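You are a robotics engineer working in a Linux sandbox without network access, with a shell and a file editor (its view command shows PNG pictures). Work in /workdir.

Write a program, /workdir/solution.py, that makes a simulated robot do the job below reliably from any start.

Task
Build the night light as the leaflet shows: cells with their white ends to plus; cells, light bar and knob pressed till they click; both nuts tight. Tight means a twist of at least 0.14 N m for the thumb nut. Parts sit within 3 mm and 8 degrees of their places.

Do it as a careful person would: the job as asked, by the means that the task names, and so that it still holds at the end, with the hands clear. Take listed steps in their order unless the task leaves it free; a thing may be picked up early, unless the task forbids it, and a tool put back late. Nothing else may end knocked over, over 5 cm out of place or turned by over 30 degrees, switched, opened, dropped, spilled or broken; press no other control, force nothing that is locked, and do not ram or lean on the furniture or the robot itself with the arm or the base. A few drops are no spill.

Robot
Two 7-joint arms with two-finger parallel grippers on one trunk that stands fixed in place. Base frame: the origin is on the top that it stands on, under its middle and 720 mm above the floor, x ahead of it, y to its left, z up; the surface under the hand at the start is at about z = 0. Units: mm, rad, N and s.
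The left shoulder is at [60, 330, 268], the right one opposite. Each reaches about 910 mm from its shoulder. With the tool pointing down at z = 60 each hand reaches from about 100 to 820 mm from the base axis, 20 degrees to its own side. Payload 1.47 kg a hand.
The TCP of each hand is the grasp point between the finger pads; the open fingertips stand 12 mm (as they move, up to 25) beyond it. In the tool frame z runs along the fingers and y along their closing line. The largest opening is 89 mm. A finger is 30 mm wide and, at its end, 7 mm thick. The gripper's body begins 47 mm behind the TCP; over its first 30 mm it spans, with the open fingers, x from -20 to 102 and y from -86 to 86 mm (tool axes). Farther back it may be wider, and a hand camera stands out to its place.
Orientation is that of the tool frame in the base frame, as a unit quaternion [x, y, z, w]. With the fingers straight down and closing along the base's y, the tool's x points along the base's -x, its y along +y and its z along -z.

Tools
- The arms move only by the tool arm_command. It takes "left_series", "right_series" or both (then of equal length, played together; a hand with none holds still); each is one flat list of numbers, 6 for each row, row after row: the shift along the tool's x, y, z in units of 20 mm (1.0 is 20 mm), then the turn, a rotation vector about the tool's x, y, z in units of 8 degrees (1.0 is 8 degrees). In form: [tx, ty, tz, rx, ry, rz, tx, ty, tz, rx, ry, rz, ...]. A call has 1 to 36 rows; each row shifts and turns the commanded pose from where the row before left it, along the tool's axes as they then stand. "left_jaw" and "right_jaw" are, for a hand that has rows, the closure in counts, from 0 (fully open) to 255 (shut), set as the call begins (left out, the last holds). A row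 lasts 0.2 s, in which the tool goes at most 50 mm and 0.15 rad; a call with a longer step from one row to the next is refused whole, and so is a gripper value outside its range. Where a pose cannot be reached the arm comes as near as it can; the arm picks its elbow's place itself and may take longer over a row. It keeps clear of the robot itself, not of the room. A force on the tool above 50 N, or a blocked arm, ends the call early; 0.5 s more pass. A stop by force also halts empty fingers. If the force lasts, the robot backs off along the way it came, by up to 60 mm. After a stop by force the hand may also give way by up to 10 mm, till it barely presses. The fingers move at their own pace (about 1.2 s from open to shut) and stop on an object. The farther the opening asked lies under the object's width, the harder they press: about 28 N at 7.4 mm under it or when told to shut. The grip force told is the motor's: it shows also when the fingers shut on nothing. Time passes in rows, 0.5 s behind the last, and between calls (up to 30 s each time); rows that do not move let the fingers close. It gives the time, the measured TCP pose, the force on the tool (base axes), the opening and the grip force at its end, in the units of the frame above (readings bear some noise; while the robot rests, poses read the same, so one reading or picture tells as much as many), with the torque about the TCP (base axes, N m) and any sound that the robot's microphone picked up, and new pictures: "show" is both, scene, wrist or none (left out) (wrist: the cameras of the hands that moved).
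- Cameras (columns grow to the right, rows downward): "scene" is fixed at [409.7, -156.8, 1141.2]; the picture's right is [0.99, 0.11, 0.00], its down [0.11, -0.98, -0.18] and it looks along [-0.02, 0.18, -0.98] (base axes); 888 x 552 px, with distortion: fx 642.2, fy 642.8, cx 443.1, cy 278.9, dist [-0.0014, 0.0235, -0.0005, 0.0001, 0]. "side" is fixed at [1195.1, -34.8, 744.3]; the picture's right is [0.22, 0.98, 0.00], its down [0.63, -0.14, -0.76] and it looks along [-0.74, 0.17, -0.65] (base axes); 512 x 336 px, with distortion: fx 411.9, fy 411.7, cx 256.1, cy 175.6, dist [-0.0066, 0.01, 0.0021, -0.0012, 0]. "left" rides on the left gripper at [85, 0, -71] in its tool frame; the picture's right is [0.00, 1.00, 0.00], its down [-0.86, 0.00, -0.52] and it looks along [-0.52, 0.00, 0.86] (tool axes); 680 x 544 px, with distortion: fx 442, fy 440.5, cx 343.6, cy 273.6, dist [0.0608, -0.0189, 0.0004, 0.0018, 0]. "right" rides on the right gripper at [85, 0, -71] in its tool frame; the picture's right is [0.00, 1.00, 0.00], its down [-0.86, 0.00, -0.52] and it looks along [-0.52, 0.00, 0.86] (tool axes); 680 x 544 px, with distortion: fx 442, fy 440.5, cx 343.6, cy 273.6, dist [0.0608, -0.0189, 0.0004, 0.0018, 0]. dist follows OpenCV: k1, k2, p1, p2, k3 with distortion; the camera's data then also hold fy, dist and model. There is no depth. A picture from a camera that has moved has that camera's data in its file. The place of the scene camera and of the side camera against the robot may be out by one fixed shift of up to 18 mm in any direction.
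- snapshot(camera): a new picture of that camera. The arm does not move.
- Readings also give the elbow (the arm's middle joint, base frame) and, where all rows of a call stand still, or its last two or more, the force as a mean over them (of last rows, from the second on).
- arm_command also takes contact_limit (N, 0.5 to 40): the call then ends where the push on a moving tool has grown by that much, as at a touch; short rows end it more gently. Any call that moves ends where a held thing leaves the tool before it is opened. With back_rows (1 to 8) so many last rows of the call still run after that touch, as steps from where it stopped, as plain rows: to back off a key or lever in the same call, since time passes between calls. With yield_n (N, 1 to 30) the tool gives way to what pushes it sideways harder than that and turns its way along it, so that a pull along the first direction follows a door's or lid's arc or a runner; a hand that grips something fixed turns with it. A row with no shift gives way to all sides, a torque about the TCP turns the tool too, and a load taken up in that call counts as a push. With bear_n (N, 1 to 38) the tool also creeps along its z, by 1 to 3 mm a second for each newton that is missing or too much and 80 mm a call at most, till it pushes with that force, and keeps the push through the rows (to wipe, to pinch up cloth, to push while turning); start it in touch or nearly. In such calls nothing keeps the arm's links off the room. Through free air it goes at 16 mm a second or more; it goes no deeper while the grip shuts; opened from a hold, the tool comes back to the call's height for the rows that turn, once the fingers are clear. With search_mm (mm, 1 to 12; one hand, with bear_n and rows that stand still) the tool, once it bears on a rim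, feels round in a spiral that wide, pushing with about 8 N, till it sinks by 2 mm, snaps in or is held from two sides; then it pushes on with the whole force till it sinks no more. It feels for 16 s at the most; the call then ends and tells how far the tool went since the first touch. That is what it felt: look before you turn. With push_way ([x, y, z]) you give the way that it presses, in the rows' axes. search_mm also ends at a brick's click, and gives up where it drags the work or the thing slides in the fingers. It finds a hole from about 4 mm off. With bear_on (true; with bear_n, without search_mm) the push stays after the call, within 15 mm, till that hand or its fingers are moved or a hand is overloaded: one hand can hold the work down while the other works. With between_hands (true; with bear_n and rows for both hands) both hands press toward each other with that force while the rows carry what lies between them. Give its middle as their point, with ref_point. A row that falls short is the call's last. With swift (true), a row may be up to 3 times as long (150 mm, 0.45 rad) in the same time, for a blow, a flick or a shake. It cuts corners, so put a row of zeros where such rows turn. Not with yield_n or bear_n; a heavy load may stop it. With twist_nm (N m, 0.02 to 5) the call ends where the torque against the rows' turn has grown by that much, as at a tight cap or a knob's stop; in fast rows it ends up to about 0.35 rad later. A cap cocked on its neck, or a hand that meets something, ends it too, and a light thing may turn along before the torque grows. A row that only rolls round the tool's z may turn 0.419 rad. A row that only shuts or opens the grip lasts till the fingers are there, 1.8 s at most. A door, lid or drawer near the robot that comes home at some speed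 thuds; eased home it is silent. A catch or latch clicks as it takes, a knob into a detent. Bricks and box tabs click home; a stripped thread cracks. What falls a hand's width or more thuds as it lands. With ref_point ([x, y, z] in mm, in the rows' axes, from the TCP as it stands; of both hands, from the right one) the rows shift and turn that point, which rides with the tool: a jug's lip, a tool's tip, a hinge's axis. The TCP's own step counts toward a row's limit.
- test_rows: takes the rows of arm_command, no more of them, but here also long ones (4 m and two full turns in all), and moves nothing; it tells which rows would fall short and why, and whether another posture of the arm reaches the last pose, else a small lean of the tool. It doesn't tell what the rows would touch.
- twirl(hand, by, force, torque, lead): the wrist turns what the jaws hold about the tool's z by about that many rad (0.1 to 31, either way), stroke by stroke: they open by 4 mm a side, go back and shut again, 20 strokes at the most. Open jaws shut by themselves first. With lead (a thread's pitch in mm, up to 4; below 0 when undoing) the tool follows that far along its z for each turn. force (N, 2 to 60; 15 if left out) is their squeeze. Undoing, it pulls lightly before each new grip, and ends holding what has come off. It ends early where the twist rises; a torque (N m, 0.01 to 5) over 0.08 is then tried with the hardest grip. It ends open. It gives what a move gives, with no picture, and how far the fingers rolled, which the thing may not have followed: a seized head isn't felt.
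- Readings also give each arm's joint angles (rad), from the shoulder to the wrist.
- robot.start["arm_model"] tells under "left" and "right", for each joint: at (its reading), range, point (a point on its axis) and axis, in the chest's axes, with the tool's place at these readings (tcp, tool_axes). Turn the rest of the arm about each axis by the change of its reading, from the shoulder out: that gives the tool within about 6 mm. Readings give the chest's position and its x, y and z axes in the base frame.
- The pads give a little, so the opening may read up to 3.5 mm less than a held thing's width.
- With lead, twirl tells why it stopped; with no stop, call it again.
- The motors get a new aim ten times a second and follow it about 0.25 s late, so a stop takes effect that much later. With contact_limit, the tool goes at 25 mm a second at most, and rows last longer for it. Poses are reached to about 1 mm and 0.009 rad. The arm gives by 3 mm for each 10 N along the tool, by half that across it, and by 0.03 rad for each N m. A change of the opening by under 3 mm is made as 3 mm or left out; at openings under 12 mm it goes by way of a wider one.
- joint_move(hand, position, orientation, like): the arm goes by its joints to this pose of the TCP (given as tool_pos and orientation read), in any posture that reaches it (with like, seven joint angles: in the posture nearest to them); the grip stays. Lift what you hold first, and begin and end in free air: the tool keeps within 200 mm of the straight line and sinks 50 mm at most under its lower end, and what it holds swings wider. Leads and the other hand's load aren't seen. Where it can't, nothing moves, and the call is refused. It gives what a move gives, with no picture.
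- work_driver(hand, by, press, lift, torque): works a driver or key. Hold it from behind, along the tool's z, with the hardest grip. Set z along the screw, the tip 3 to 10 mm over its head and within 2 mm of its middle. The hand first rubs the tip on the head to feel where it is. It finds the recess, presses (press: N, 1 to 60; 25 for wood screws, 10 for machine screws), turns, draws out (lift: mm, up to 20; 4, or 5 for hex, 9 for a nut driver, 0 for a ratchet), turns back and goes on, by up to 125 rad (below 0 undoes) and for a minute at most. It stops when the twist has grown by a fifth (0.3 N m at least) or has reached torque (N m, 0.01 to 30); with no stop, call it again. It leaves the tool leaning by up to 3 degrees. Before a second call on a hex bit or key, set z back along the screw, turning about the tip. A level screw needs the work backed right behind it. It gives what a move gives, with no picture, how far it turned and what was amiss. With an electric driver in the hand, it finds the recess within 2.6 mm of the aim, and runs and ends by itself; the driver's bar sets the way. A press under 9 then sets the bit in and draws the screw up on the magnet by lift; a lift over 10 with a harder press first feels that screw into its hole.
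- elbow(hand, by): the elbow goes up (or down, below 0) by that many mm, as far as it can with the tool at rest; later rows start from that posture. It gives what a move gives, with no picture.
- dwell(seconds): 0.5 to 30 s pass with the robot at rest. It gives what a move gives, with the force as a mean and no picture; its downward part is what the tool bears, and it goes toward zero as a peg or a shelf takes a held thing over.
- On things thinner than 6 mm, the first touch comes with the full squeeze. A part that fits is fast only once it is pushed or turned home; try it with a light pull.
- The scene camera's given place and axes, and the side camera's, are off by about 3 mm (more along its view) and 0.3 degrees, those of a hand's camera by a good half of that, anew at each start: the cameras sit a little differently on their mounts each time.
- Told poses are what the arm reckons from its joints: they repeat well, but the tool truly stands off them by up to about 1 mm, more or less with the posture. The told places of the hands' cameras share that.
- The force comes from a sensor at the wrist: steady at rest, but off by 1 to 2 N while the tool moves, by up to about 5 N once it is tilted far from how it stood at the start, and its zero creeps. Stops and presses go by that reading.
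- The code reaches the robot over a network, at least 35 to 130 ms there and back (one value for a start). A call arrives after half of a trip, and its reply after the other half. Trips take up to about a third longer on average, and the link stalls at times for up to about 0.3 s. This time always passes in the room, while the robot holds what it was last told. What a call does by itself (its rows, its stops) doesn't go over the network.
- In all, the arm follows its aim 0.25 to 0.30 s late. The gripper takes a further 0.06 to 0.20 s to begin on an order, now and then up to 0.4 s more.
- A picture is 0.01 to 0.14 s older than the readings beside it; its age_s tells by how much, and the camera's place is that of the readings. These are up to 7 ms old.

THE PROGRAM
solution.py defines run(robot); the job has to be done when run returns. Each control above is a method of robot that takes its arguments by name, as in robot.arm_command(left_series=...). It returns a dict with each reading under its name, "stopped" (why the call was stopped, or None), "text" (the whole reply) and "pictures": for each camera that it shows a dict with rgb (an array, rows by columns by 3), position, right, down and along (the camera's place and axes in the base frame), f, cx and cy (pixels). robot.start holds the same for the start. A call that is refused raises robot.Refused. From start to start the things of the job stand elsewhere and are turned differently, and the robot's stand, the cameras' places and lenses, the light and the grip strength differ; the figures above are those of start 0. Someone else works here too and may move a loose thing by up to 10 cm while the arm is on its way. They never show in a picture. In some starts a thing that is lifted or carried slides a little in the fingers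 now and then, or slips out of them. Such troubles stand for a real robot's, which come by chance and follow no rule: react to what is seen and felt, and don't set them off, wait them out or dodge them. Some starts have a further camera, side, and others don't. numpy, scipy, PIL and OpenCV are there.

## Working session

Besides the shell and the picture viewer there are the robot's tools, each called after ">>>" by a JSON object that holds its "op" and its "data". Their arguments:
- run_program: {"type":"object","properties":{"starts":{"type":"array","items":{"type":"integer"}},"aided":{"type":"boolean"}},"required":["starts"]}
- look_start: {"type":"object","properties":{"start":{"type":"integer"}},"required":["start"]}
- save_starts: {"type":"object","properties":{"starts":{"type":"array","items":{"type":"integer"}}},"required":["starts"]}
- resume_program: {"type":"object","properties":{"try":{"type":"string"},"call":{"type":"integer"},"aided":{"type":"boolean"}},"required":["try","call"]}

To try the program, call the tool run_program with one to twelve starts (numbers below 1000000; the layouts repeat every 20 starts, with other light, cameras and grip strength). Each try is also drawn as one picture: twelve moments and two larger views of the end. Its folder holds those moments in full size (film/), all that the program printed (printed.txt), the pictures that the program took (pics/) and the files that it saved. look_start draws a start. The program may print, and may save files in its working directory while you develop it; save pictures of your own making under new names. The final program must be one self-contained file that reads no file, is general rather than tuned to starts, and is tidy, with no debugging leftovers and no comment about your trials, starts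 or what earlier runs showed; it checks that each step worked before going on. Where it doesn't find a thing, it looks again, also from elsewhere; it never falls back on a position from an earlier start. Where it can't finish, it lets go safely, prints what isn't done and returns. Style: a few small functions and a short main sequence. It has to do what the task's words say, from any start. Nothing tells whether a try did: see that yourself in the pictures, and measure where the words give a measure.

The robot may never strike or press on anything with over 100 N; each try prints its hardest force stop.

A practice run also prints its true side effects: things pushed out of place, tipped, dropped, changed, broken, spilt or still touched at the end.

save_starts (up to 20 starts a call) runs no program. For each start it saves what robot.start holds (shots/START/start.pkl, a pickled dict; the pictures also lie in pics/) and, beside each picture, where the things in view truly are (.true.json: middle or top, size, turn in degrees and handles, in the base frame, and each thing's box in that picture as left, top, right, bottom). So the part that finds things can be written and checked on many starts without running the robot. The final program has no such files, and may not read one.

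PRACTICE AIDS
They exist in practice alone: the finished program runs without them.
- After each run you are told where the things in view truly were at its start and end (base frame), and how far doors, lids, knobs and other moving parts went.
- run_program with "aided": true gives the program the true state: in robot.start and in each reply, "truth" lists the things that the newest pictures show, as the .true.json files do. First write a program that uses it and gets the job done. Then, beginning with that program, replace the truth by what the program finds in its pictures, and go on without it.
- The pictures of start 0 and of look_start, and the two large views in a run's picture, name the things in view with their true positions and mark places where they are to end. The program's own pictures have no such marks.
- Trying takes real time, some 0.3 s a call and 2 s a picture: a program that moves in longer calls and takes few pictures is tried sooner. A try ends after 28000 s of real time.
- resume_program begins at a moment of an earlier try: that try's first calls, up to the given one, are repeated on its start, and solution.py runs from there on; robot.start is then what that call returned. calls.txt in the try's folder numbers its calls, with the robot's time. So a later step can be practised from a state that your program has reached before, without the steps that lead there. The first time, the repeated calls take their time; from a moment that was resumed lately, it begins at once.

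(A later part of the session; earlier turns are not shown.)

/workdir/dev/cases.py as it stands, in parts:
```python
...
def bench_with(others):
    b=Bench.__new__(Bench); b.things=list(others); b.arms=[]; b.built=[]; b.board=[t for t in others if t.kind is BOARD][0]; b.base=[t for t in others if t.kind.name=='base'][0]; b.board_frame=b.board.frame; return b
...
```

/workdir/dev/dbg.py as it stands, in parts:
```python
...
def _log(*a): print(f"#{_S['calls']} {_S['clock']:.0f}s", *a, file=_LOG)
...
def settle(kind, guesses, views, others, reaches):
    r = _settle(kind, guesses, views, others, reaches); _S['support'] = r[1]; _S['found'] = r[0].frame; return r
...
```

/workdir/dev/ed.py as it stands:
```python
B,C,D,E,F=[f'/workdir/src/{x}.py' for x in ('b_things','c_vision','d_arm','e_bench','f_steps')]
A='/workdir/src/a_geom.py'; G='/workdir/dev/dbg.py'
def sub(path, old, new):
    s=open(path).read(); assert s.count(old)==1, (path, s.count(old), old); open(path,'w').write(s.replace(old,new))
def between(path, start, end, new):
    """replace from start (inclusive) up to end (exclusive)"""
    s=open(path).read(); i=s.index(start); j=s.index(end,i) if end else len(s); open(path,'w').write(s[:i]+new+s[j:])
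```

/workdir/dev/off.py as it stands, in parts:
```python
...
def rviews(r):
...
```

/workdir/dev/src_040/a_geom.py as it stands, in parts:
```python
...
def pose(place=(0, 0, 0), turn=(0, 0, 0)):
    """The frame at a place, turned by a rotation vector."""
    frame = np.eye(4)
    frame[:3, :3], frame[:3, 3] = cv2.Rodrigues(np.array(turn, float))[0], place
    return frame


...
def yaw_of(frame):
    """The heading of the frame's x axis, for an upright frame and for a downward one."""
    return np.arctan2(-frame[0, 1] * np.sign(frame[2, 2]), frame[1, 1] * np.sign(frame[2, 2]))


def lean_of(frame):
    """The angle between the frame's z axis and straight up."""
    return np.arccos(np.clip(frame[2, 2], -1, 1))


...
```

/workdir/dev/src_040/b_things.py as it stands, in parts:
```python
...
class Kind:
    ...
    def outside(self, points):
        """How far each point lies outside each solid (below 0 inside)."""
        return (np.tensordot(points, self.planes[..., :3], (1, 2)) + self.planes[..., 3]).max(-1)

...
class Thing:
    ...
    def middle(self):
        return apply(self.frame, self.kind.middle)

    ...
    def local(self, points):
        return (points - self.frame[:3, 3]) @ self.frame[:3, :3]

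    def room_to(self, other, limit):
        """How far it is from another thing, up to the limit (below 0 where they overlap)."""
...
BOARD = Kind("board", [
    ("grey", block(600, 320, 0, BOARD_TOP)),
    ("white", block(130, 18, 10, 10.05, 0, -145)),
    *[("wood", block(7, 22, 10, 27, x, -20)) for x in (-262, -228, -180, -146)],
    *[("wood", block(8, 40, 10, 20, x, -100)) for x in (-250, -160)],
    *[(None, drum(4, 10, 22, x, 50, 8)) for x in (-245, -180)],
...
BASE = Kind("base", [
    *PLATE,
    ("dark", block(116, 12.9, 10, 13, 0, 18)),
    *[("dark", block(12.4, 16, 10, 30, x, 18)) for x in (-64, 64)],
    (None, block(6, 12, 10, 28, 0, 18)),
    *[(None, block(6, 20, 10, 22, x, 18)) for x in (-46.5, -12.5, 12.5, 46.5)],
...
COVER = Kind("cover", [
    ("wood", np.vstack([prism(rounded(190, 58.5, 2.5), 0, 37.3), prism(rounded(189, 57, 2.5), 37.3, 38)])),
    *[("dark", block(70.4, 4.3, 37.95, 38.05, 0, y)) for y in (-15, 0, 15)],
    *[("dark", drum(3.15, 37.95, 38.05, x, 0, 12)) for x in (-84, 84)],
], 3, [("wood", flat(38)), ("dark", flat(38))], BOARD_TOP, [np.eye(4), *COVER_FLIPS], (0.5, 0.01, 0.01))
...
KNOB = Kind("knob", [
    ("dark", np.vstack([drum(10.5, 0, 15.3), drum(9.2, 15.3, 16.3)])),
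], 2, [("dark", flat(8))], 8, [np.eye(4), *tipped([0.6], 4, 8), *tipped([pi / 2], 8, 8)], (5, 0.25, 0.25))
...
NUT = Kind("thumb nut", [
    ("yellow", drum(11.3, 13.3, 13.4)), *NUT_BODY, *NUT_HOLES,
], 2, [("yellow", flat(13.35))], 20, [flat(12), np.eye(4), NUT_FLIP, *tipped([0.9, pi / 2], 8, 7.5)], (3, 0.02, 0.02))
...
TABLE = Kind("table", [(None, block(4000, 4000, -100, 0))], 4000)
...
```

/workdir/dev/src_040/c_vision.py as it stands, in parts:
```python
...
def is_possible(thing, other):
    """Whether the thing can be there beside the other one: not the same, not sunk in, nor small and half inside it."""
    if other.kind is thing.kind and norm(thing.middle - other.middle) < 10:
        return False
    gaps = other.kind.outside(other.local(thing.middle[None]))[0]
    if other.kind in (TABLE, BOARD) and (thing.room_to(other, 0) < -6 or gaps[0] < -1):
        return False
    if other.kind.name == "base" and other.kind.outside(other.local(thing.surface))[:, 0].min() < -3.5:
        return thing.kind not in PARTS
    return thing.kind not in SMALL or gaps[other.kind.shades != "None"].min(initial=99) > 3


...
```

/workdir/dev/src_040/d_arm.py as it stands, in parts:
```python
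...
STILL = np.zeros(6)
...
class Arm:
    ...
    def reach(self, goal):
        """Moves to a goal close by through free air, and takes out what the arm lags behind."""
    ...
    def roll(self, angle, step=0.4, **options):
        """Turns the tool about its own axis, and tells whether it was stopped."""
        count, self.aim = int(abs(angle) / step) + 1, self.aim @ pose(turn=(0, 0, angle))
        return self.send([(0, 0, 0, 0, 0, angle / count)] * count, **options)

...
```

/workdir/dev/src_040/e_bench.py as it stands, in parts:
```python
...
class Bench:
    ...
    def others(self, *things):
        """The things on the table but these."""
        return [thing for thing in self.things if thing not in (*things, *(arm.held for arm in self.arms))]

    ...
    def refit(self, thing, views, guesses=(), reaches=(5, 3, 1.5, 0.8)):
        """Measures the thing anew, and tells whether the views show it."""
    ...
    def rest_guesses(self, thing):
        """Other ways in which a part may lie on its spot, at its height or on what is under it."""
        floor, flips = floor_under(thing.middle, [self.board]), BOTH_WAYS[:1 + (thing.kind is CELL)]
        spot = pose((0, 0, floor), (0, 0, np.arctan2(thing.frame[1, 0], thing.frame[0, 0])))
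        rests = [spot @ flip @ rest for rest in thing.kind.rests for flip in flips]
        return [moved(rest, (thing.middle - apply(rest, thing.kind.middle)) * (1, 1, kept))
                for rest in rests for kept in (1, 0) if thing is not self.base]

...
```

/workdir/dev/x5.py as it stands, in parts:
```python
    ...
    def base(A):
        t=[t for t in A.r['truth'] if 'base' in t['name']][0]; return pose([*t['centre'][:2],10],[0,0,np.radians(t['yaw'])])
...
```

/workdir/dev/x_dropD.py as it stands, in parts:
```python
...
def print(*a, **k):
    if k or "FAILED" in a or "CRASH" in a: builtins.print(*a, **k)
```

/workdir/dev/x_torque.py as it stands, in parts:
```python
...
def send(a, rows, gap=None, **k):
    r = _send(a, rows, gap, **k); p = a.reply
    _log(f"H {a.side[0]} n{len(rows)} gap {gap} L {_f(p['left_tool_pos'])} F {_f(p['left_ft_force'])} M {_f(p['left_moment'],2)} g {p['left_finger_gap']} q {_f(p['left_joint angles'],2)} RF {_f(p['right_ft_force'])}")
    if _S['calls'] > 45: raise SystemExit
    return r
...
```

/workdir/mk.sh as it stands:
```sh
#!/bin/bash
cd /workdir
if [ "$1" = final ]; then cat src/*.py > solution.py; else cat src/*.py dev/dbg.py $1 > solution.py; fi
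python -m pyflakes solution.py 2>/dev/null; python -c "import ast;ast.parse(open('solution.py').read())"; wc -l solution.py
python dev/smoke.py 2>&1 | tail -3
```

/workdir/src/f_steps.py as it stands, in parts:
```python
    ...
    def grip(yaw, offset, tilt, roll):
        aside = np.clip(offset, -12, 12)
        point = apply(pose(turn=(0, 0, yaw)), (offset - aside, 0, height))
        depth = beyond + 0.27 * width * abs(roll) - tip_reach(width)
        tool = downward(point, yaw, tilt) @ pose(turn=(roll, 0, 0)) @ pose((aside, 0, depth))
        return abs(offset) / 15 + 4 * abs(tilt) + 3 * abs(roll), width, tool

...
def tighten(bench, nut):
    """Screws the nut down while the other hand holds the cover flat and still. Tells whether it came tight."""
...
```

```bash
cd /workdir; cat src/d_arm.py; cat dev/x_nuts.py; cat dev/dbg.py; cat res.sh
```

```text
# -------------------------------------------------------------------------------------------------------------- arms

CAMERA = pose((85, 0, -70.5), (0, -0.5433, 0)) @ pose(turn=(0, 0, pi / 2))
JOINT_GIVE = 1e-3 / np.array([1500, 1500, 1000, 1000, 1000, 800, 800])
TOOL_GIVE = np.diag([0.15, 0.15, 0.3])
ROW_UNITS = np.repeat([20, np.radians(8)], 3)
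STILL = np.zeros(6)
LINK_RADIUS = 55


class Trouble(Exception):
    """A step did not work out."""


class Arm:
    """An arm with its gripper and camera. aim is the pose that it was last told; grasp, the held part's in the tool."""

    def __init__(self, robot, side):
        self.robot, self.side, self.inward = robot, side, 1 if side == "right" else -1
        self.model = {key: np.array(value, float) for key, value in robot.start["arm_model"][side].items()}
        self.chest = pose(robot.start["chest position"])
        self.shoulder = apply(self.chest, self.model["point"][0])
        self.flange = pose(self.model["tcp"], Rotation.from_matrix(self.model["tool_axes"].T).as_rotvec())
        self.camera, self.clicks, self.zero = CAMERA, 0, np.zeros(3)
        self.held = self.grasp = self.taken_at = None
        self.read(robot.start)
        self.aim, self.parking = self.tool, downward((260, -470 * self.inward, 420), -0.6 * self.inward)
        self.parked_joints = self.solve(self.parking, self.rough_joints(self.parking, 1.2))
        self.parked_links = self.links(self.parked_joints)

    def chain(self, joints):
        """The joints' points and axes, and the tool's frame, at these angles."""
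        frame, points, axes = self.chest, [], []
        for point, axis, angle in zip(self.model["point"], self.model["axis"], joints - self.model["at"]):
            points.append(apply(frame, point))
            axes.append(frame[:3, :3] @ axis)
            frame = frame @ pose(point, axis * angle) @ pose(-point)
        return np.array(points), np.array(axes), frame @ self.flange

    def rough_joints(self, goal, swing):
        """Joint angles that roughly point the arm at the goal, with the shoulder swung inward by so much."""
        offset = goal[:3, 3] - 250 * goal[:3, 2] - self.shoulder
        bearing = np.arctan2(offset[1], offset[0])
        return np.array([self.inward * bearing + swing, 0.2, -swing, 2, 0, 1, self.inward * (bearing - yaw_of(goal))])

    def solve(self, goal, like):
        """The joint angles that reach the goal, like the given ones and with the same first angle, or None."""
        joints = like.copy()
        for _ in range(25):
            points, axes, tool = self.chain(joints)
            error = np.r_[(goal - tool)[:3, 3] / 300, turn_of(goal @ inv(tool))]
            if norm(error) < 1e-3:
                joints[6] = (joints[6] + pi) % (2 * pi) - pi
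                low, high = self.model["range"].T
                return joints if np.minimum(joints - low, high - joints).min() > 0.12 and joints[3] > 0.7 else None
            rates = np.hstack([np.cross(axes, tool[:3, 3] - points) / 300, axes])[1:]
            step = np.linalg.solve(rates @ rates.T + 1e-3 * np.eye(6), rates @ error)
            joints[1:] += step / max(1, norm(step) / 0.7)
        return None

    def lifted(self, tool, joints, floor):
        """Postures like the given one that have the tool higher and higher up, and above the floor, or drawn back."""
        lifts = np.unique(np.maximum((0, 40, 90, 160, 240, 330), floor - tool[2, 3]))
        postures = [self.solve(raised(tool, lift), joints) if lift else joints for lift in lifts]
        return [posture for posture in (*postures, self.solve(tool @ pose((0, 0, -90)), joints)) if posture is not None]

    def nudged(self, joints, dice):
        return np.clip(joints + dice.normal(0, 0.35, 7), *(self.model["range"] + (0.2, -0.2)).T)

    def links(self, joints):
        """The middles of balls of LINK_RADIUS that cover the arm from the shoulder to the wrist."""
        points, axes, _ = self.chain(joints)
        shoulder, elbow, wrist = points[[1, 3, 5]]
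        housing = shoulder + 70 * self.inward * axes[1]
        return np.vstack([np.linspace(housing, points[2], 5), np.linspace(elbow, wrist, 6),
                          *(points[n] + np.outer((-45, 45), axes[n]) for n in (3, 5))])

    def hand(self, tool, gap=None):
        """The gripper, and what it holds, with the tool at this frame."""
        held = [Thing(self.held.kind, tool @ self.grasp)] if self.held else []
        return [Thing(hand_kind(round(self.gap if gap is None else gap)), tool), *held]

    def read(self, reply):
        """Takes in a reply, and tells whether the call was stopped."""
        turn = Rotation.from_quat(reply[self.side + "_orientation"]).as_rotvec()
        self.reply, self.tool = reply, pose(reply[self.side + "_tool_pos"], turn)
        self.joints, self.force, self.moment, self.gap = (
            np.array(reply[self.side + key]) for key in ("_joint angles", "_ft_force", "_moment", "_finger_gap"))
        self.gap, self.clicks = float(self.gap), self.clicks + reply["text"].count("snap")
        if reply["stopped"]:
            self.aim = self.tool
        if self.held and "left the tool" in str(reply["stopped"]):
            lost, self.held = self.held, None
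            lost.frame = raised(self.tool @ self.grasp, (self.taken_at - self.tool)[2, 3])
            raise Trouble(f"the {lost.kind.name} slipped out of the fingers")
        return bool(reply["stopped"])

    def send(self, rows, gap=None, **options):
        """Plays rows of shifts in mm and turns in rad."""
        if gap is not None:
            options[self.side + "_jaw"] = round(255 * (1 - min(gap / OPEN, 1)))
        series = (np.array(rows) / ROW_UNITS).ravel().tolist()
        return any(self.read(self.robot.arm_command(**{self.side + "_series": series[n:n + 216]}, **options))
                   for n in range(0, len(series), 216))

    def move(self, goal, step=10, **options):
        """Moves the tool straight to the goal, so many mm a row, and tells whether it was stopped."""
        change, self.aim = inv(self.aim) @ goal, goal
        count = int(max(norm(change[:3, 3]) / step, norm(turn_of(change)) / 0.1)) + 1
        shift, turn = change[:3, 3] / count, turn_of(change) / count
        return self.send([np.r_[apply(pose(turn=-n * turn), shift), turn] for n in range(count)] + [STILL], **options)

    def swing(self, joints, goal):
        """Goes by the joints to the goal in that posture, or else straight if near. Tells whether it was stopped."""
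        place, orientation = goal[:3, 3].tolist(), Rotation.from_matrix(goal[:3, :3]).as_quat().tolist()
        try:
            reply = self.robot.joint_move(hand=self.side, position=place, orientation=orientation, like=joints.tolist())
        except self.robot.Refused:
            if abs(joints - self.joints).max() > 0.6:
                raise Trouble("the arm found no way")
            return self.move(goal)
        self.aim = goal
        return self.read(reply)

    def look(self):
        self.send([STILL], show="wrist")
        picture = self.reply["pictures"][self.side]
        axes = np.column_stack([picture[key] for key in ("right", "down", "along")]) @ CAMERA[:3, :3].T
        self.tool = pose(self.tool[:3, 3], Rotation.from_matrix(axes).as_rotvec())
        return View(picture, self.tool @ self.camera, self.hand(self.tool))

    def grip(self, gap):
        self.send([STILL], gap)

    def reach(self, goal):
        """Moves to a goal close by through free air, and takes out what the arm lags behind."""
        if self.move(goal, contact_limit=8):
            raise Trouble("something is in the way")
        for _ in range(3):
            miss = (goal - self.tool)[:3, 3]
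            if norm(miss) > 4:
                raise Trouble("the arm fell short")
            if norm(miss[:2]) > 0.45:
                self.move(moved(self.aim, 0.7 * miss))
        self.zero = self.force

    def touch(self, shift):
        """Moves slowly by the shift, and tells whether the tool met something."""
        return self.move(moved(self.aim, shift), 2, contact_limit=4)

    def push(self, force):
        """Bears straight down with this force, allowing for how the arm gives."""
        points, axes, tool = self.chain(self.joints)
        rates = np.cross(axes, tool[:3, 3] - points)
        give = rates.T * JOINT_GIVE @ rates + tool[:3, :3] @ TOOL_GIVE @ tool[:3, :3].T
        self.move(moved(self.aim, give @ np.clip(self.force - self.zero - (0, 0, force), -10, 40)), 1.5)

    def roll(self, angle, step=0.4, **options):
        """Turns the tool about its own axis, and tells whether it was stopped."""
        count, self.aim = int(abs(angle) / step) + 1, self.aim @ pose(turn=(0, 0, angle))
        return self.send([(0, 0, 0, 0, 0, angle / count)] * count, **options)

    def calibrate(self, views):
        """Corrects the camera's place on the hand from where the open fingers show in these views."""
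        tools = [view.hand[0].frame for view in views]
        for view, tool in zip(views, tools):
            view.frame, view.hand = CAMERA, []
        fingers, _ = fit(OPEN_FINGERS, np.eye(4), stiffness((3, 3, 3), (1e-5,) * 3), views, [], (5, 4, 3, 2, 1, 0.6))
        self.camera = moved(CAMERA, -fingers[:3, 3])
        for view, tool in zip(views, tools):
            view.frame, view.hand = tool @ self.camera, self.hand(tool)

def _truth(a, tag):
    m = a.moment[2]
    a.send([STILL], show="wrist")
    T = a.reply.get('truth', [])
    n = [t for t in T if 'thumb nut' in t['name'] and norm(np.array(t['centre'][:2]) - a.tool[:2, 3]) < 20]
    _log('TRUE', tag, f"toolyaw {np.degrees(yaw_of(a.tool)):.1f} gap {a.gap} Mz {m}", 'nut', [t['yaw'] for t in n])
_wring = wring
def wring(a, z):
    _truth(a, 'before'); r = _wring(a, z); _truth(a, 'after'); return r
def _check(a, start, stroke):
    a.reach(start); _truth(a, 'check0'); a.grip(0)
    for n in range(6):
        a.roll(0.09); _truth(a, 'check')
    return True

def _run(robot):
    b = Bench(robot)
    b.take_stock()
    for kind, place in STEPS[3:6]: install(b, kind, pose(place))
    globals()['screw_down'] = _check
    for nut in b.built: tighten(b, nut)
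    b.park()


# ---- debugging appendix (not part of the final program)
import time as _time, traceback as _tb, pickle as _pk
_LOG = open("log.txt", "w", buffering=1)
_S = dict(calls=0, clock=0.0, truth={}, views=[], t0=_time.time())
_NAMES = {'board': 'board', 'leaflet': 'leaflet', 'base': 'light base', 'light bar': 'bar', 'thumb nut': 'nut'}
def _f(a, n=1): return '[' + ' '.join(f'{x:.{n}f}' for x in np.ravel(a)) + ']'
def _log(*a): print(f"#{_S['calls']} {_S['clock']:.0f}s", *a, file=_LOG)
def _fr(kind, F): return f"{_f(apply(F, kind.middle))} yaw {np.degrees(np.arctan2(-F[0,1], F[1,1])):.1f} lean {np.degrees(lean_of(F)):.1f}"
def _vs(kind, F):
    c = [t for t in _S['truth'].get(_NAMES.get(kind.name, kind.name), [])]
    if not c: return ''
    t = min(c, key=lambda t: norm(t['centre'] - apply(F, kind.middle)))
    return f" | d {_f(apply(F, kind.middle) - t['centre'])} yaw {t['yaw']:.0f} tilt {t['tilt']}"
class _Robot:
    def __init__(s, robot): s.r = robot; s.start = robot.start; s.note(robot.start)
    def note(s, r):
        _S['clock'] = r.get('clock', _S['clock'])
        for k in ('board', 'leaflet', 'light base', 'cover', 'bar', 'nut', 'cell', 'knob', 'forest panel', 'mountain panel', 'sun panel'):
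            c = [t for t in r.get('truth', []) if k in t['name'].replace('night light kit', 'kit')]
            if c: _S['truth'][k] = c
    def __getattr__(s, name):
        def call(**k):
            _S['calls'] += 1
            try: r = getattr(s.r, name)(**k)
            except s.r.Refused as e:
                _log('REFUSED', name, e); raise
            s.note(r)
            x = ' | '.join(l for l in r['text'].split('\n') if l and not l.startswith(('left_', 'right_', 'chest', 'clock', 'left joints', 'right joints', 'picture')))
            if x and (r['stopped'] or 'heard' in x or 'reach' in x): _log('    >>', x[:200])
            return r
        return s.r.Refused if name == 'Refused' else call
def _wrap(owner, name, after):
    g = globals(); f = g[name] if owner is None else getattr(owner, name)
    def w(*a, **k):
        t = _time.process_time(); r = f(*a, **k); m = after(r, *a, **k)
        dt = _time.process_time() - t
        if m: _log(m + (f' ({dt:.0f} cpu)' if dt > 3 else ''))
        return r
    if owner is None: g[name] = w
    else: setattr(owner, name, w)
def _st(a): return f"{a.side[0]} {_f(a.tool[:3,3])} gap {a.gap} F {_f(a.force - a.zero)} Mz {a.moment[2]}"
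_wrap(None, 'search', lambda r, kind, views, others: f"search {kind.name} {r[0][1]:.2f} {_fr(kind, r[0][0].frame)}{_vs(kind, r[0][0].frame)}")
_settle = settle
def settle(kind, guesses, views, others, reaches):
    r = _settle(kind, guesses, views, others, reaches); _S['support'] = r[1]; _S['found'] = r[0].frame; return r
_wrap(Bench, 'refit', lambda r, b, t, views, *a, **k: f"  refit {t.kind.name} n{len(views)} {_S['support']:.2f} {_fr(t.kind, _S['found'])}{_vs(t.kind, _S['found'])}")
_fit = fit
def fit(*a, **k):
    r = _fit(*a, **k); _S['fit'] = r; return r
_wrap(None, 'refit_held', lambda r, a, v, g: f"  held {r:.2f} in tool {_f(apply(a.grasp, a.held.kind.middle))} turn {_f(np.degrees(turn_of(a.grasp @ inv(_S['held0']))))} {_fr(a.held.kind, v.hand[1].frame)}{_vs(a.held.kind, v.hand[1].frame)}")
_wrap(None, 'plan_grip', lambda r, b, t, c, *a: c and f"plan {t.kind.name} {'direct' if a else 'passing' if c is HANDLING[t.kind].passing else 'detour'} {r.cost:.1f} " + (f"{r.arm.side} gap {r.gap:.0f} grip {_f(r.grip[:3,3])} z {_f(r.grip[:3,2],2)} tool z {_f((t.frame @ r.take_turn @ r.grip)[:3,2],2)}" if r.arm else ''))
_wrap(None, 'release', lambda r, a: "released")
_wrap(None, 'height_in_seat', lambda r, t, T: f"seat? {t.kind.name} {r:.1f} miss {_f(t.middle - apply(T, t.kind.middle))}")
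def _picked(r, b, t, p):
    a = p.arm; _S['held0'] = a.grasp; return f"picked {t.kind.name} last look {_S['fit'][1]:.2f} {_fr(t.kind, t.frame)} in tool {_f(apply(a.grasp, t.kind.middle))} gap {a.gap} F {_f(a.force - a.zero)}"
_wrap(None, 'take', _picked)
_wrap(None, 'tap_rim', lambda r, a, t: f"   tapped {_f(apply(a.grasp, a.held.kind.middle))}")
_wrap(None, 'plan_tightening', lambda r, b, n: f"plan tighten holder {r[0].side} z {_f(r[1][:3,2],2)} x {_f(r[1][:3,0],2)} start yaw {yaw_of(r[2]):.2f} stroke {r[3]:.1f} links {links_apart(b, (r[0], b.partner(r[0])), r[1:3]):.0f}")
_wrap(None, 'wring', lambda r, a, z: f"WRING {r:.2f} zero {z} grip {a.reply[a.side + '_grasp_force']} z {a.tool[2,3]:.1f}")
_wrap(None, 'drag', lambda r, *a: f'dragged {r}')
_wrap(None, 'shove', lambda r, *a: f'dragged shove {r}')
_wrap(None, 'hand_over', lambda r, *a: 'handed over')
_wrap(Bench, 'follow', lambda r, b, a, g: f"   go {a.side[0]} {_f(g[:3,3],0)} q {_f(a.joints)} links {b.link_room(a, a.joints):.0f}")
_wrap(Arm, 'reach', lambda r, a, g: f"   reach err {_f((a.tool - g)[:3,3])} {_st(a)}")
_wrap(Arm, 'touch', lambda r, a, s: f"   touch {r} {_st(a)}")
_wrap(Arm, 'push', lambda r, a, f: f"   push {f} {_st(a)}")
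_wrap(Arm, 'roll', lambda r, a, ang, *x, **k: f"   roll {ang:.2f} {r} yaw {yaw_of(a.tool):.2f} j1 {a.joints[0]:.1f} j7 {a.joints[6]:.2f} links {_S['bench'].link_room(a, a.joints):.0f} {_st(a)} other {_f(a.reply[_S['bench'].partner(a).side + '_ft_force'])} z {a.reply[_S['bench'].partner(a).side + '_tool_pos'][2]}")
_wrap(Arm, 'calibrate', lambda r, a, v: f"calibrate {_f((a.camera - CAMERA)[:3,3], 2)} {_S['fit'][1]:.2f}")
_wrap(None, 'install', lambda r, b, k, *a: f"=== DONE {k.kind.name}")
def _kn(k): return k.name + ('/c' if k is COVERED_BASE else '')
def _looked(v, a):
    _S['views'].append(dict(call=_S['calls'], side=a.side, frame=v.frame, tool=a.tool, gap=a.gap, held=a.held and (_kn(a.held.kind), a.grasp),
        things=[(_kn(t.kind), t.frame) for t in _S['bench'].others()], truth=a.reply.get('truth')))
    _pk.dump(_S['views'], open('views.pkl', 'wb'))
_wrap(Arm, 'look', _looked)
_wrap(Bench, '__init__', lambda r, b, robot: _S.update(bench=b))
_Ti = Trouble.__init__
def _ti(s, m): _log('!!! TROUBLE', m, _S.get('shut') if 'caught' in m else ''); _Ti(s, m)
_wrap(Arm, 'grip', lambda r, a, g: _S.update(shut=a.gap) if g == 0 else None)
Trouble.__init__ = _ti
_run = run
def run(robot):
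    try: _run(_Robot(robot))
    except Exception:
        _log(_tb.format_exc()); print('CRASH', _tb.format_exc()[-300:])
    _log(f'END real {_time.time() - _S["t0"]:.0f} cpu {_time.process_time():.0f}')
#!/bin/bash
# res.sh RUN call from to : build a solution that restores the bench and does STEPS[from:to]
python dev/mkstate.py $1 $2 > dev/x_r2.py
cat >> dev/x_r2.py <<E2
def _run(robot):
    b=restore(robot)
    try:
        for kind,place in STEPS[$3:$4]: install(b,kind,pose(place))
    except Trouble as t: print('FAILED',t); let_go(b)
    b.park()
E2
./mk.sh dev/x_r2.py
```

```bash
cd /workdir; PYTHONPATH=dev python - <<'EOF'
from ed import *
sub(C, '''    gaps = other.kind.outside(other.local(thing.middle[None]))[0]
    if other.kind in (TABLE, BOARD) and (thing.room_to(other, 0) < -6 or gaps[0] < -1):
        return False
''', '''    gaps = other.kind.outside(other.local(thing.middle[None]))[0]
    is_hollow_up = thing.kind is COVER and thing.frame[2, 2] < -0.5
    if other.kind in (TABLE, BOARD) or (other.kind is BASE and is_hollow_up):
        if thing.room_to(other, 0) < -6 or gaps[0] < -1:
            return False
''')
EOF
cat > dev/x_nuts.py <<'EOF'

def _truth(a, tag):
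    m = a.moment[2]
    a.send([STILL], show="wrist")
    T = a.reply.get('truth', [])
    n = [t for t in T if 'thumb nut' in t['name'] and norm(np.array(t['centre'][:2]) - a.tool[:2, 3]) < 20]
    _log('TRUE', tag, f"toolyaw {np.degrees(yaw_of(a.tool)):.1f} gap {a.gap} Mz {m}", 'nut', [t['yaw'] for t in n])
def _check(a, start, stroke):
    a.reach(start); _truth(a, 'check0'); a.grip(0)
    for n in range(6):
        a.roll(0.09); _truth(a, 'check')
    return True
_install = install
def install(b, thing, seat):
    _install(b, thing, seat)
    if thing.kind is KNOB and 'truth' in b.arms[0].robot.start:
        keep = globals()['screw_down']; globals()['screw_down'] = _check
        for nut in [t for t in dict.fromkeys(b.built) if t.kind is NUT][::-1]:
            try: tighten(b, nut)
            except Trouble as t: _log('check failed', t)
        globals()['screw_down'] = keep
EOF
./mk.sh dev/x_nuts.py; awk 'length>120' src/*.py; cat dev/cases.py | head -60; cat dev/smoke.py
```

```text
1861 solution.py
smoke ok
"""close view pairs of recorded aided runs, with the true part"""
import os
os.environ['OMP_NUM_THREADS']=os.environ['OPENBLAS_NUM_THREADS']='1'
from off import *
cv2.setNumThreads(1)
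NM={NUT:'nut',BAR:'light bar',CELL:'cell',KNOB:'knob',COVER:'cover'}
def cases(kind,runs,near=22):
    for r in runs:
        V=rviews(r); seen=[]
        for i in range(5,len(V)-1):
            a,b=V[i-1],V[i]
            if b.call-a.call>4 or a.d['held'] or b.d['held'] or min(a.d['gap'],b.d['gap'])<80 or not b.d['truth']: continue
            for t in b.d['truth']:
                c=np.array(t['centre'],float)
                if NM[kind] in t['name'] and all(norm(v.project(c)[0]-(343,273))*v.project(c)[1]/v.focus<near and v.project(c)[1]<260+kind.radius for v in (a,b)):
                    if sum(norm(c-s)<3 for s in seen)>=2: continue
                    seen.append(c); T=V[i+1].things; mine=min((o for o in T if o.kind is kind),key=lambda o:norm(o.middle-c),default=None)
                    if mine is None: continue
                    yield r,[a,b],[o for o in T if o is not mine],t,c,mine
def bench_with(others):
    b=Bench.__new__(Bench); b.things=list(others); b.arms=[]; b.built=[]; b.board=[t for t in others if t.kind is BOARD][0]; b.base=[t for t in others if t.kind.name=='base'][0]; b.board_frame=b.board.frame; return b
R37=[f'037_start{s}' for s in range(101,113)]
import pickle, runpy, os, sys
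os.makedirs('/tmp/smoke',exist_ok=True); os.chdir('/tmp/smoke')
class R:
    class Refused(Exception): pass
    start=pickle.load(open('/workdir/shots/1/start.pkl','rb')); n=0
    def __getattr__(s,name):
        def call(**k):
            s.n+=1
            if s.n>4: print('smoke ok'); sys.stdout.flush(); os._exit(0)
            return {**s.start,'stopped':None,'text':''}
        return call
runpy.run_path('/workdir/solution.py')['run'](R())
```

```bash
cd /workdir; cat dev/off.py | head -40; grep -n "refit cover" runs/045_start107/log.txt | head; ls runs/045_start107
```

```text
"""offline helpers: load the program's pieces and the saved pictures"""
import sys,json,glob,re,time,os
sys.path.insert(0,'/workdir')
exec(compile(''.join(open(f).read() for f in sorted(glob.glob('/workdir/src/*.py'))),'all','exec'),globals())
from mont import mont
CAM=np.eye(4); s_=0.517; c_=np.sqrt(1-s_**2)
CAM[:3,:3]=np.column_stack([(0,1,0),(-c_,0,-s_),(-s_,0,c_)]); CAM[:3,3]=(85,0,-70.5)
def rundir(r): return glob.glob(f'/workdir/runs/{r:03d}_*')[0] if isinstance(r,int) else '/workdir/runs/'+r
def pic(r,name):
    d=rundir(r); j=json.load(open(f'{d}/pics/{name}.json')); j['rgb']=cv2.imread(f'{d}/pics/{name}.png')[:,:,::-1].copy(); return j
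def mkview(r,name,gap=89,shift=(0,0,0)):
    j=pic(r,name); F=np.eye(4); F[:3,:3]=Rotation.from_matrix(np.column_stack([j['right'],j['down'],j['along']])).as_matrix(); F[:3,3]=j['position']
    tool=F@inv(CAM); v=View(j,moved(F,tool[:3,:3]@shift),[Thing(hand_kind(gap),tool)]); v.name=name; v.tool=tool; return v
def shots(s):
    tags=[l.split('[')[0][5:].strip() for l in open(f'/workdir/runs/008_start{s}/printed.txt') if l.startswith('SHOT')]
    p=sorted(f.split('/')[-1][:-4] for f in glob.glob(f'/workdir/runs/008_start{s}/pics/*.png') if not f.split('/')[-1].startswith('000'))
    return list(zip(tags,p))
def truths(s):
    out={}
    for f in glob.glob(f'/workdir/shots/{s%20}/pics/*.true.json')+glob.glob(f'/workdir/shots/{s%20+20}/pics/*.true.json'):
        for t in json.load(open(f))['things']: out[(t['name'],tuple(t['centre']))]=t
    return list(out.values())
def draw(v,things,sc=1.5,gain=1.0,only=None):
    im=cv2.undistort(v.rgb[:,:,::-1],v.lens,v.distortion); im=cv2.convertScaleAbs(cv2.resize(im,None,fx=sc,fy=sc,interpolation=cv2.INTER_CUBIC),alpha=gain)
    for t in (only or things):
        i,p,n=outline(v,t,[o for o in list(things)+list(v.hand) if o is not t])
        for q in (v.project(p)[0]+.5)*sc-.5: cv2.circle(im,(int(round(q[0]*8)),int(round(q[1]*8))),6,(255,0,255),-1,cv2.LINE_AA,3)
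    return im
def yawd(F): return np.degrees(np.arctan2(F[1,0],F[0,0]))
def tilt_of(F): return np.degrees(np.arccos(np.clip(F[2,2],-1,1)))
STARTS=(41,42,45,46,48,50,51,54,55,57)
def calib(r,names):
    vs=[View(pic(r,n),CAM.copy(),[]) for n in names]
    F,s=fit(OPEN_FINGERS,np.eye(4),stiffness((3,3,3),(1e-5,)*3),vs,[],(5,4,3,2,1,.6))
    return -F[:3,3],s
def load(s):
    r=f'008_start{s}'; sh=shots(s); cal={c:calib(r,[p for t,p in sh[:6] if c in p]) for c in ('left','right')}
    return [(t,mkview(r,p,shift=cal[p[4:]][0])) for t,p in sh],cal
import pickle
KINDS={k.name:k for k in (BOARD,LEAFLET,BASE,COVER,BAR,CELL,KNOB,NUT,*PANELS,TABLE,STAND,UNSEEN,BERTH)}
30:#24 72s   refit cover n2 0.85 [374.3 -30.3 28.4] yaw 67.6 lean 0.3 | d [0.3 0.7 -0.6] yaw 68 tilt 0
55:#51 116s   refit cover n2 0.92 [501.3 0.2 38.2] yaw -89.8 lean 179.9 | d [0.3 0.2 -0.8] yaw 90 tilt 0
292:#265 461s   refit cover n2 0.79 [503.4 0.5 53.7] yaw -89.7 lean 170.1 | d [0.4 -0.5 -1.3] yaw 90 tilt 170
325:#306 534s   refit cover n2 0.82 [469.6 -25.7 38.4] yaw 91.0 lean 0.2 | d [0.6 0.3 -0.6] yaw 91 tilt 0
calls.txt
film
film.png
log.txt
pics
printed.txt
solution.py
views.pkl
```

```bash
cd /workdir/dev; cat > e7.py <<'EOF'
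from cases import *
V=rviews('045_start107'); i=[n for n,v in enumerate(V) if v.call==51][0]
a,b=V[i-1],V[i]; T=b.things
cover=[t for t in T if t.kind is COVER][0]; print(cover.middle, lean_of(cover.frame))
B=bench_with(T); B.setbacks=0
print(B.refit(cover,[a,b],B.rest_guesses(cover)), cover.middle, np.degrees(lean_of(cover.frame)))
V2=[v for v in V if v.call<=265][-2:]; T=V2[-1].things; cover=[t for t in T if t.kind is COVER][0]; B=bench_with(T)
print(B.refit(cover,V2,B.rest_guesses(cover)), cover.middle, np.degrees(lean_of(cover.frame)), cover.room_to(B.base,0))
EOF
python e7.py
```

```text
[5.01151229e+02 1.72265732e-01 3.86551182e+01] 0.004515266750940534
True [5.01212916e+02 2.36361813e-01 3.85402428e+01] 0.3045137620348764
False [499.88760885   1.70221597  58.57754968] 0.28725844000018214 -1.2883093018882903
```

```bash
cd /workdir; PYTHONPATH=dev python - <<'EOF'
from ed import *
sub(C, '''    is_hollow_up = thing.kind is COVER and thing.frame[2, 2] < -0.5
    if other.kind in (TABLE, BOARD) or (other.kind is BASE and is_hollow_up):
        if thing.room_to(other, 0) < -6 or gaps[0] < -1:
            return False
''', '''    if other.kind in (TABLE, BOARD) and (thing.room_to(other, 0) < -6 or gaps[0] < -1):
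        return False
    if other.kind is BASE and thing.kind is COVER and lean_of(thing.frame) > 1 and gaps.min() < 6:
        return False
''')
EOF
(cd dev; python e7.py); ./mk.sh dev/x_nuts.py
```

```text
[5.01151229e+02 1.72265732e-01 3.86551182e+01] 0.004515266750940534
True [5.01212916e+02 2.36361813e-01 3.85402428e+01] 0.3045137620348764
False [499.88760885   1.70221597  58.57754968] 0.28725844000018214 -1.2883093018882903
1861 solution.py
smoke ok
```

```bash
cd /workdir/dev; cat >> e7.py <<'EOF'
import off
print([v.call for v in V2])
for g in (pose((503.4,0.5,53.7),(0,0,-pi/2))@pose(turn=(s*np.radians(170),0,0))@pose(-COVER.middle) for s in (1,-1)):
    t,s=settle(COVER,[g],V2,B.others(cover),(5,3,1.5,.8)); print(s,t.middle,np.degrees(lean_of(t.frame)), B.base.kind.outside(B.base.local(t.middle[None])).min(), B.base.kind is BASE)
EOF
python e7.py; sed -n 286,293p ../runs/045_start107/log.txt
```

```text
[5.01151229e+02 1.72265732e-01 3.86551182e+01] 0.004515266750940534
True [5.01212916e+02 2.36361813e-01 3.85402428e+01] 0.3045137620348764
False [499.88760885   1.70221597  58.57754968] 0.28725844000018214 -1.2883093018882903
[263, 265]
0.7897821976516873 [503.43084573   0.53993382  53.68221721] 169.99063132548437 23.707008365090086 True
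0.7892222242927108 [503.44964427   0.54366698  53.67510159] 170.1906445407684 23.725854675754796 True
#260 455s    go r [490 -75 190] q [0.6 0.1 -0.0 2.0 -0.0 1.0 2.1] links 41
#261 455s   refit board n2 0.63 [490.8 -1.1 12.4] yaw 90.1 lean 0.0 | d [0.8 -1.1 -1.6] yaw 90 tilt 0
#261 455s   refit base n2 0.49 [488.1 -25.8 39.0] yaw 90.8 lean 0.0 | d [0.1 0.2 0.0] yaw 91 tilt 0
#262 457s    go r [500 -43 203] q [0.6 0.2 0.0 1.9 -0.0 1.1 2.2] links 43
#264 460s    go r [544 2 203] q [0.6 0.4 0.0 1.6 -0.0 1.2 0.6] links 40
#265 461s   refit base n2 0.61 [488.1 -25.5 38.7] yaw 90.8 lean 0.0 | d [0.1 0.5 -0.3] yaw 91 tilt 0
#265 461s   refit cover n2 0.79 [503.4 0.5 53.7] yaw -89.7 lean 170.1 | d [0.4 -0.5 -1.3] yaw 90 tilt 170
#265 461s seat? cover inf miss [33.3 26.2 14.9]
```

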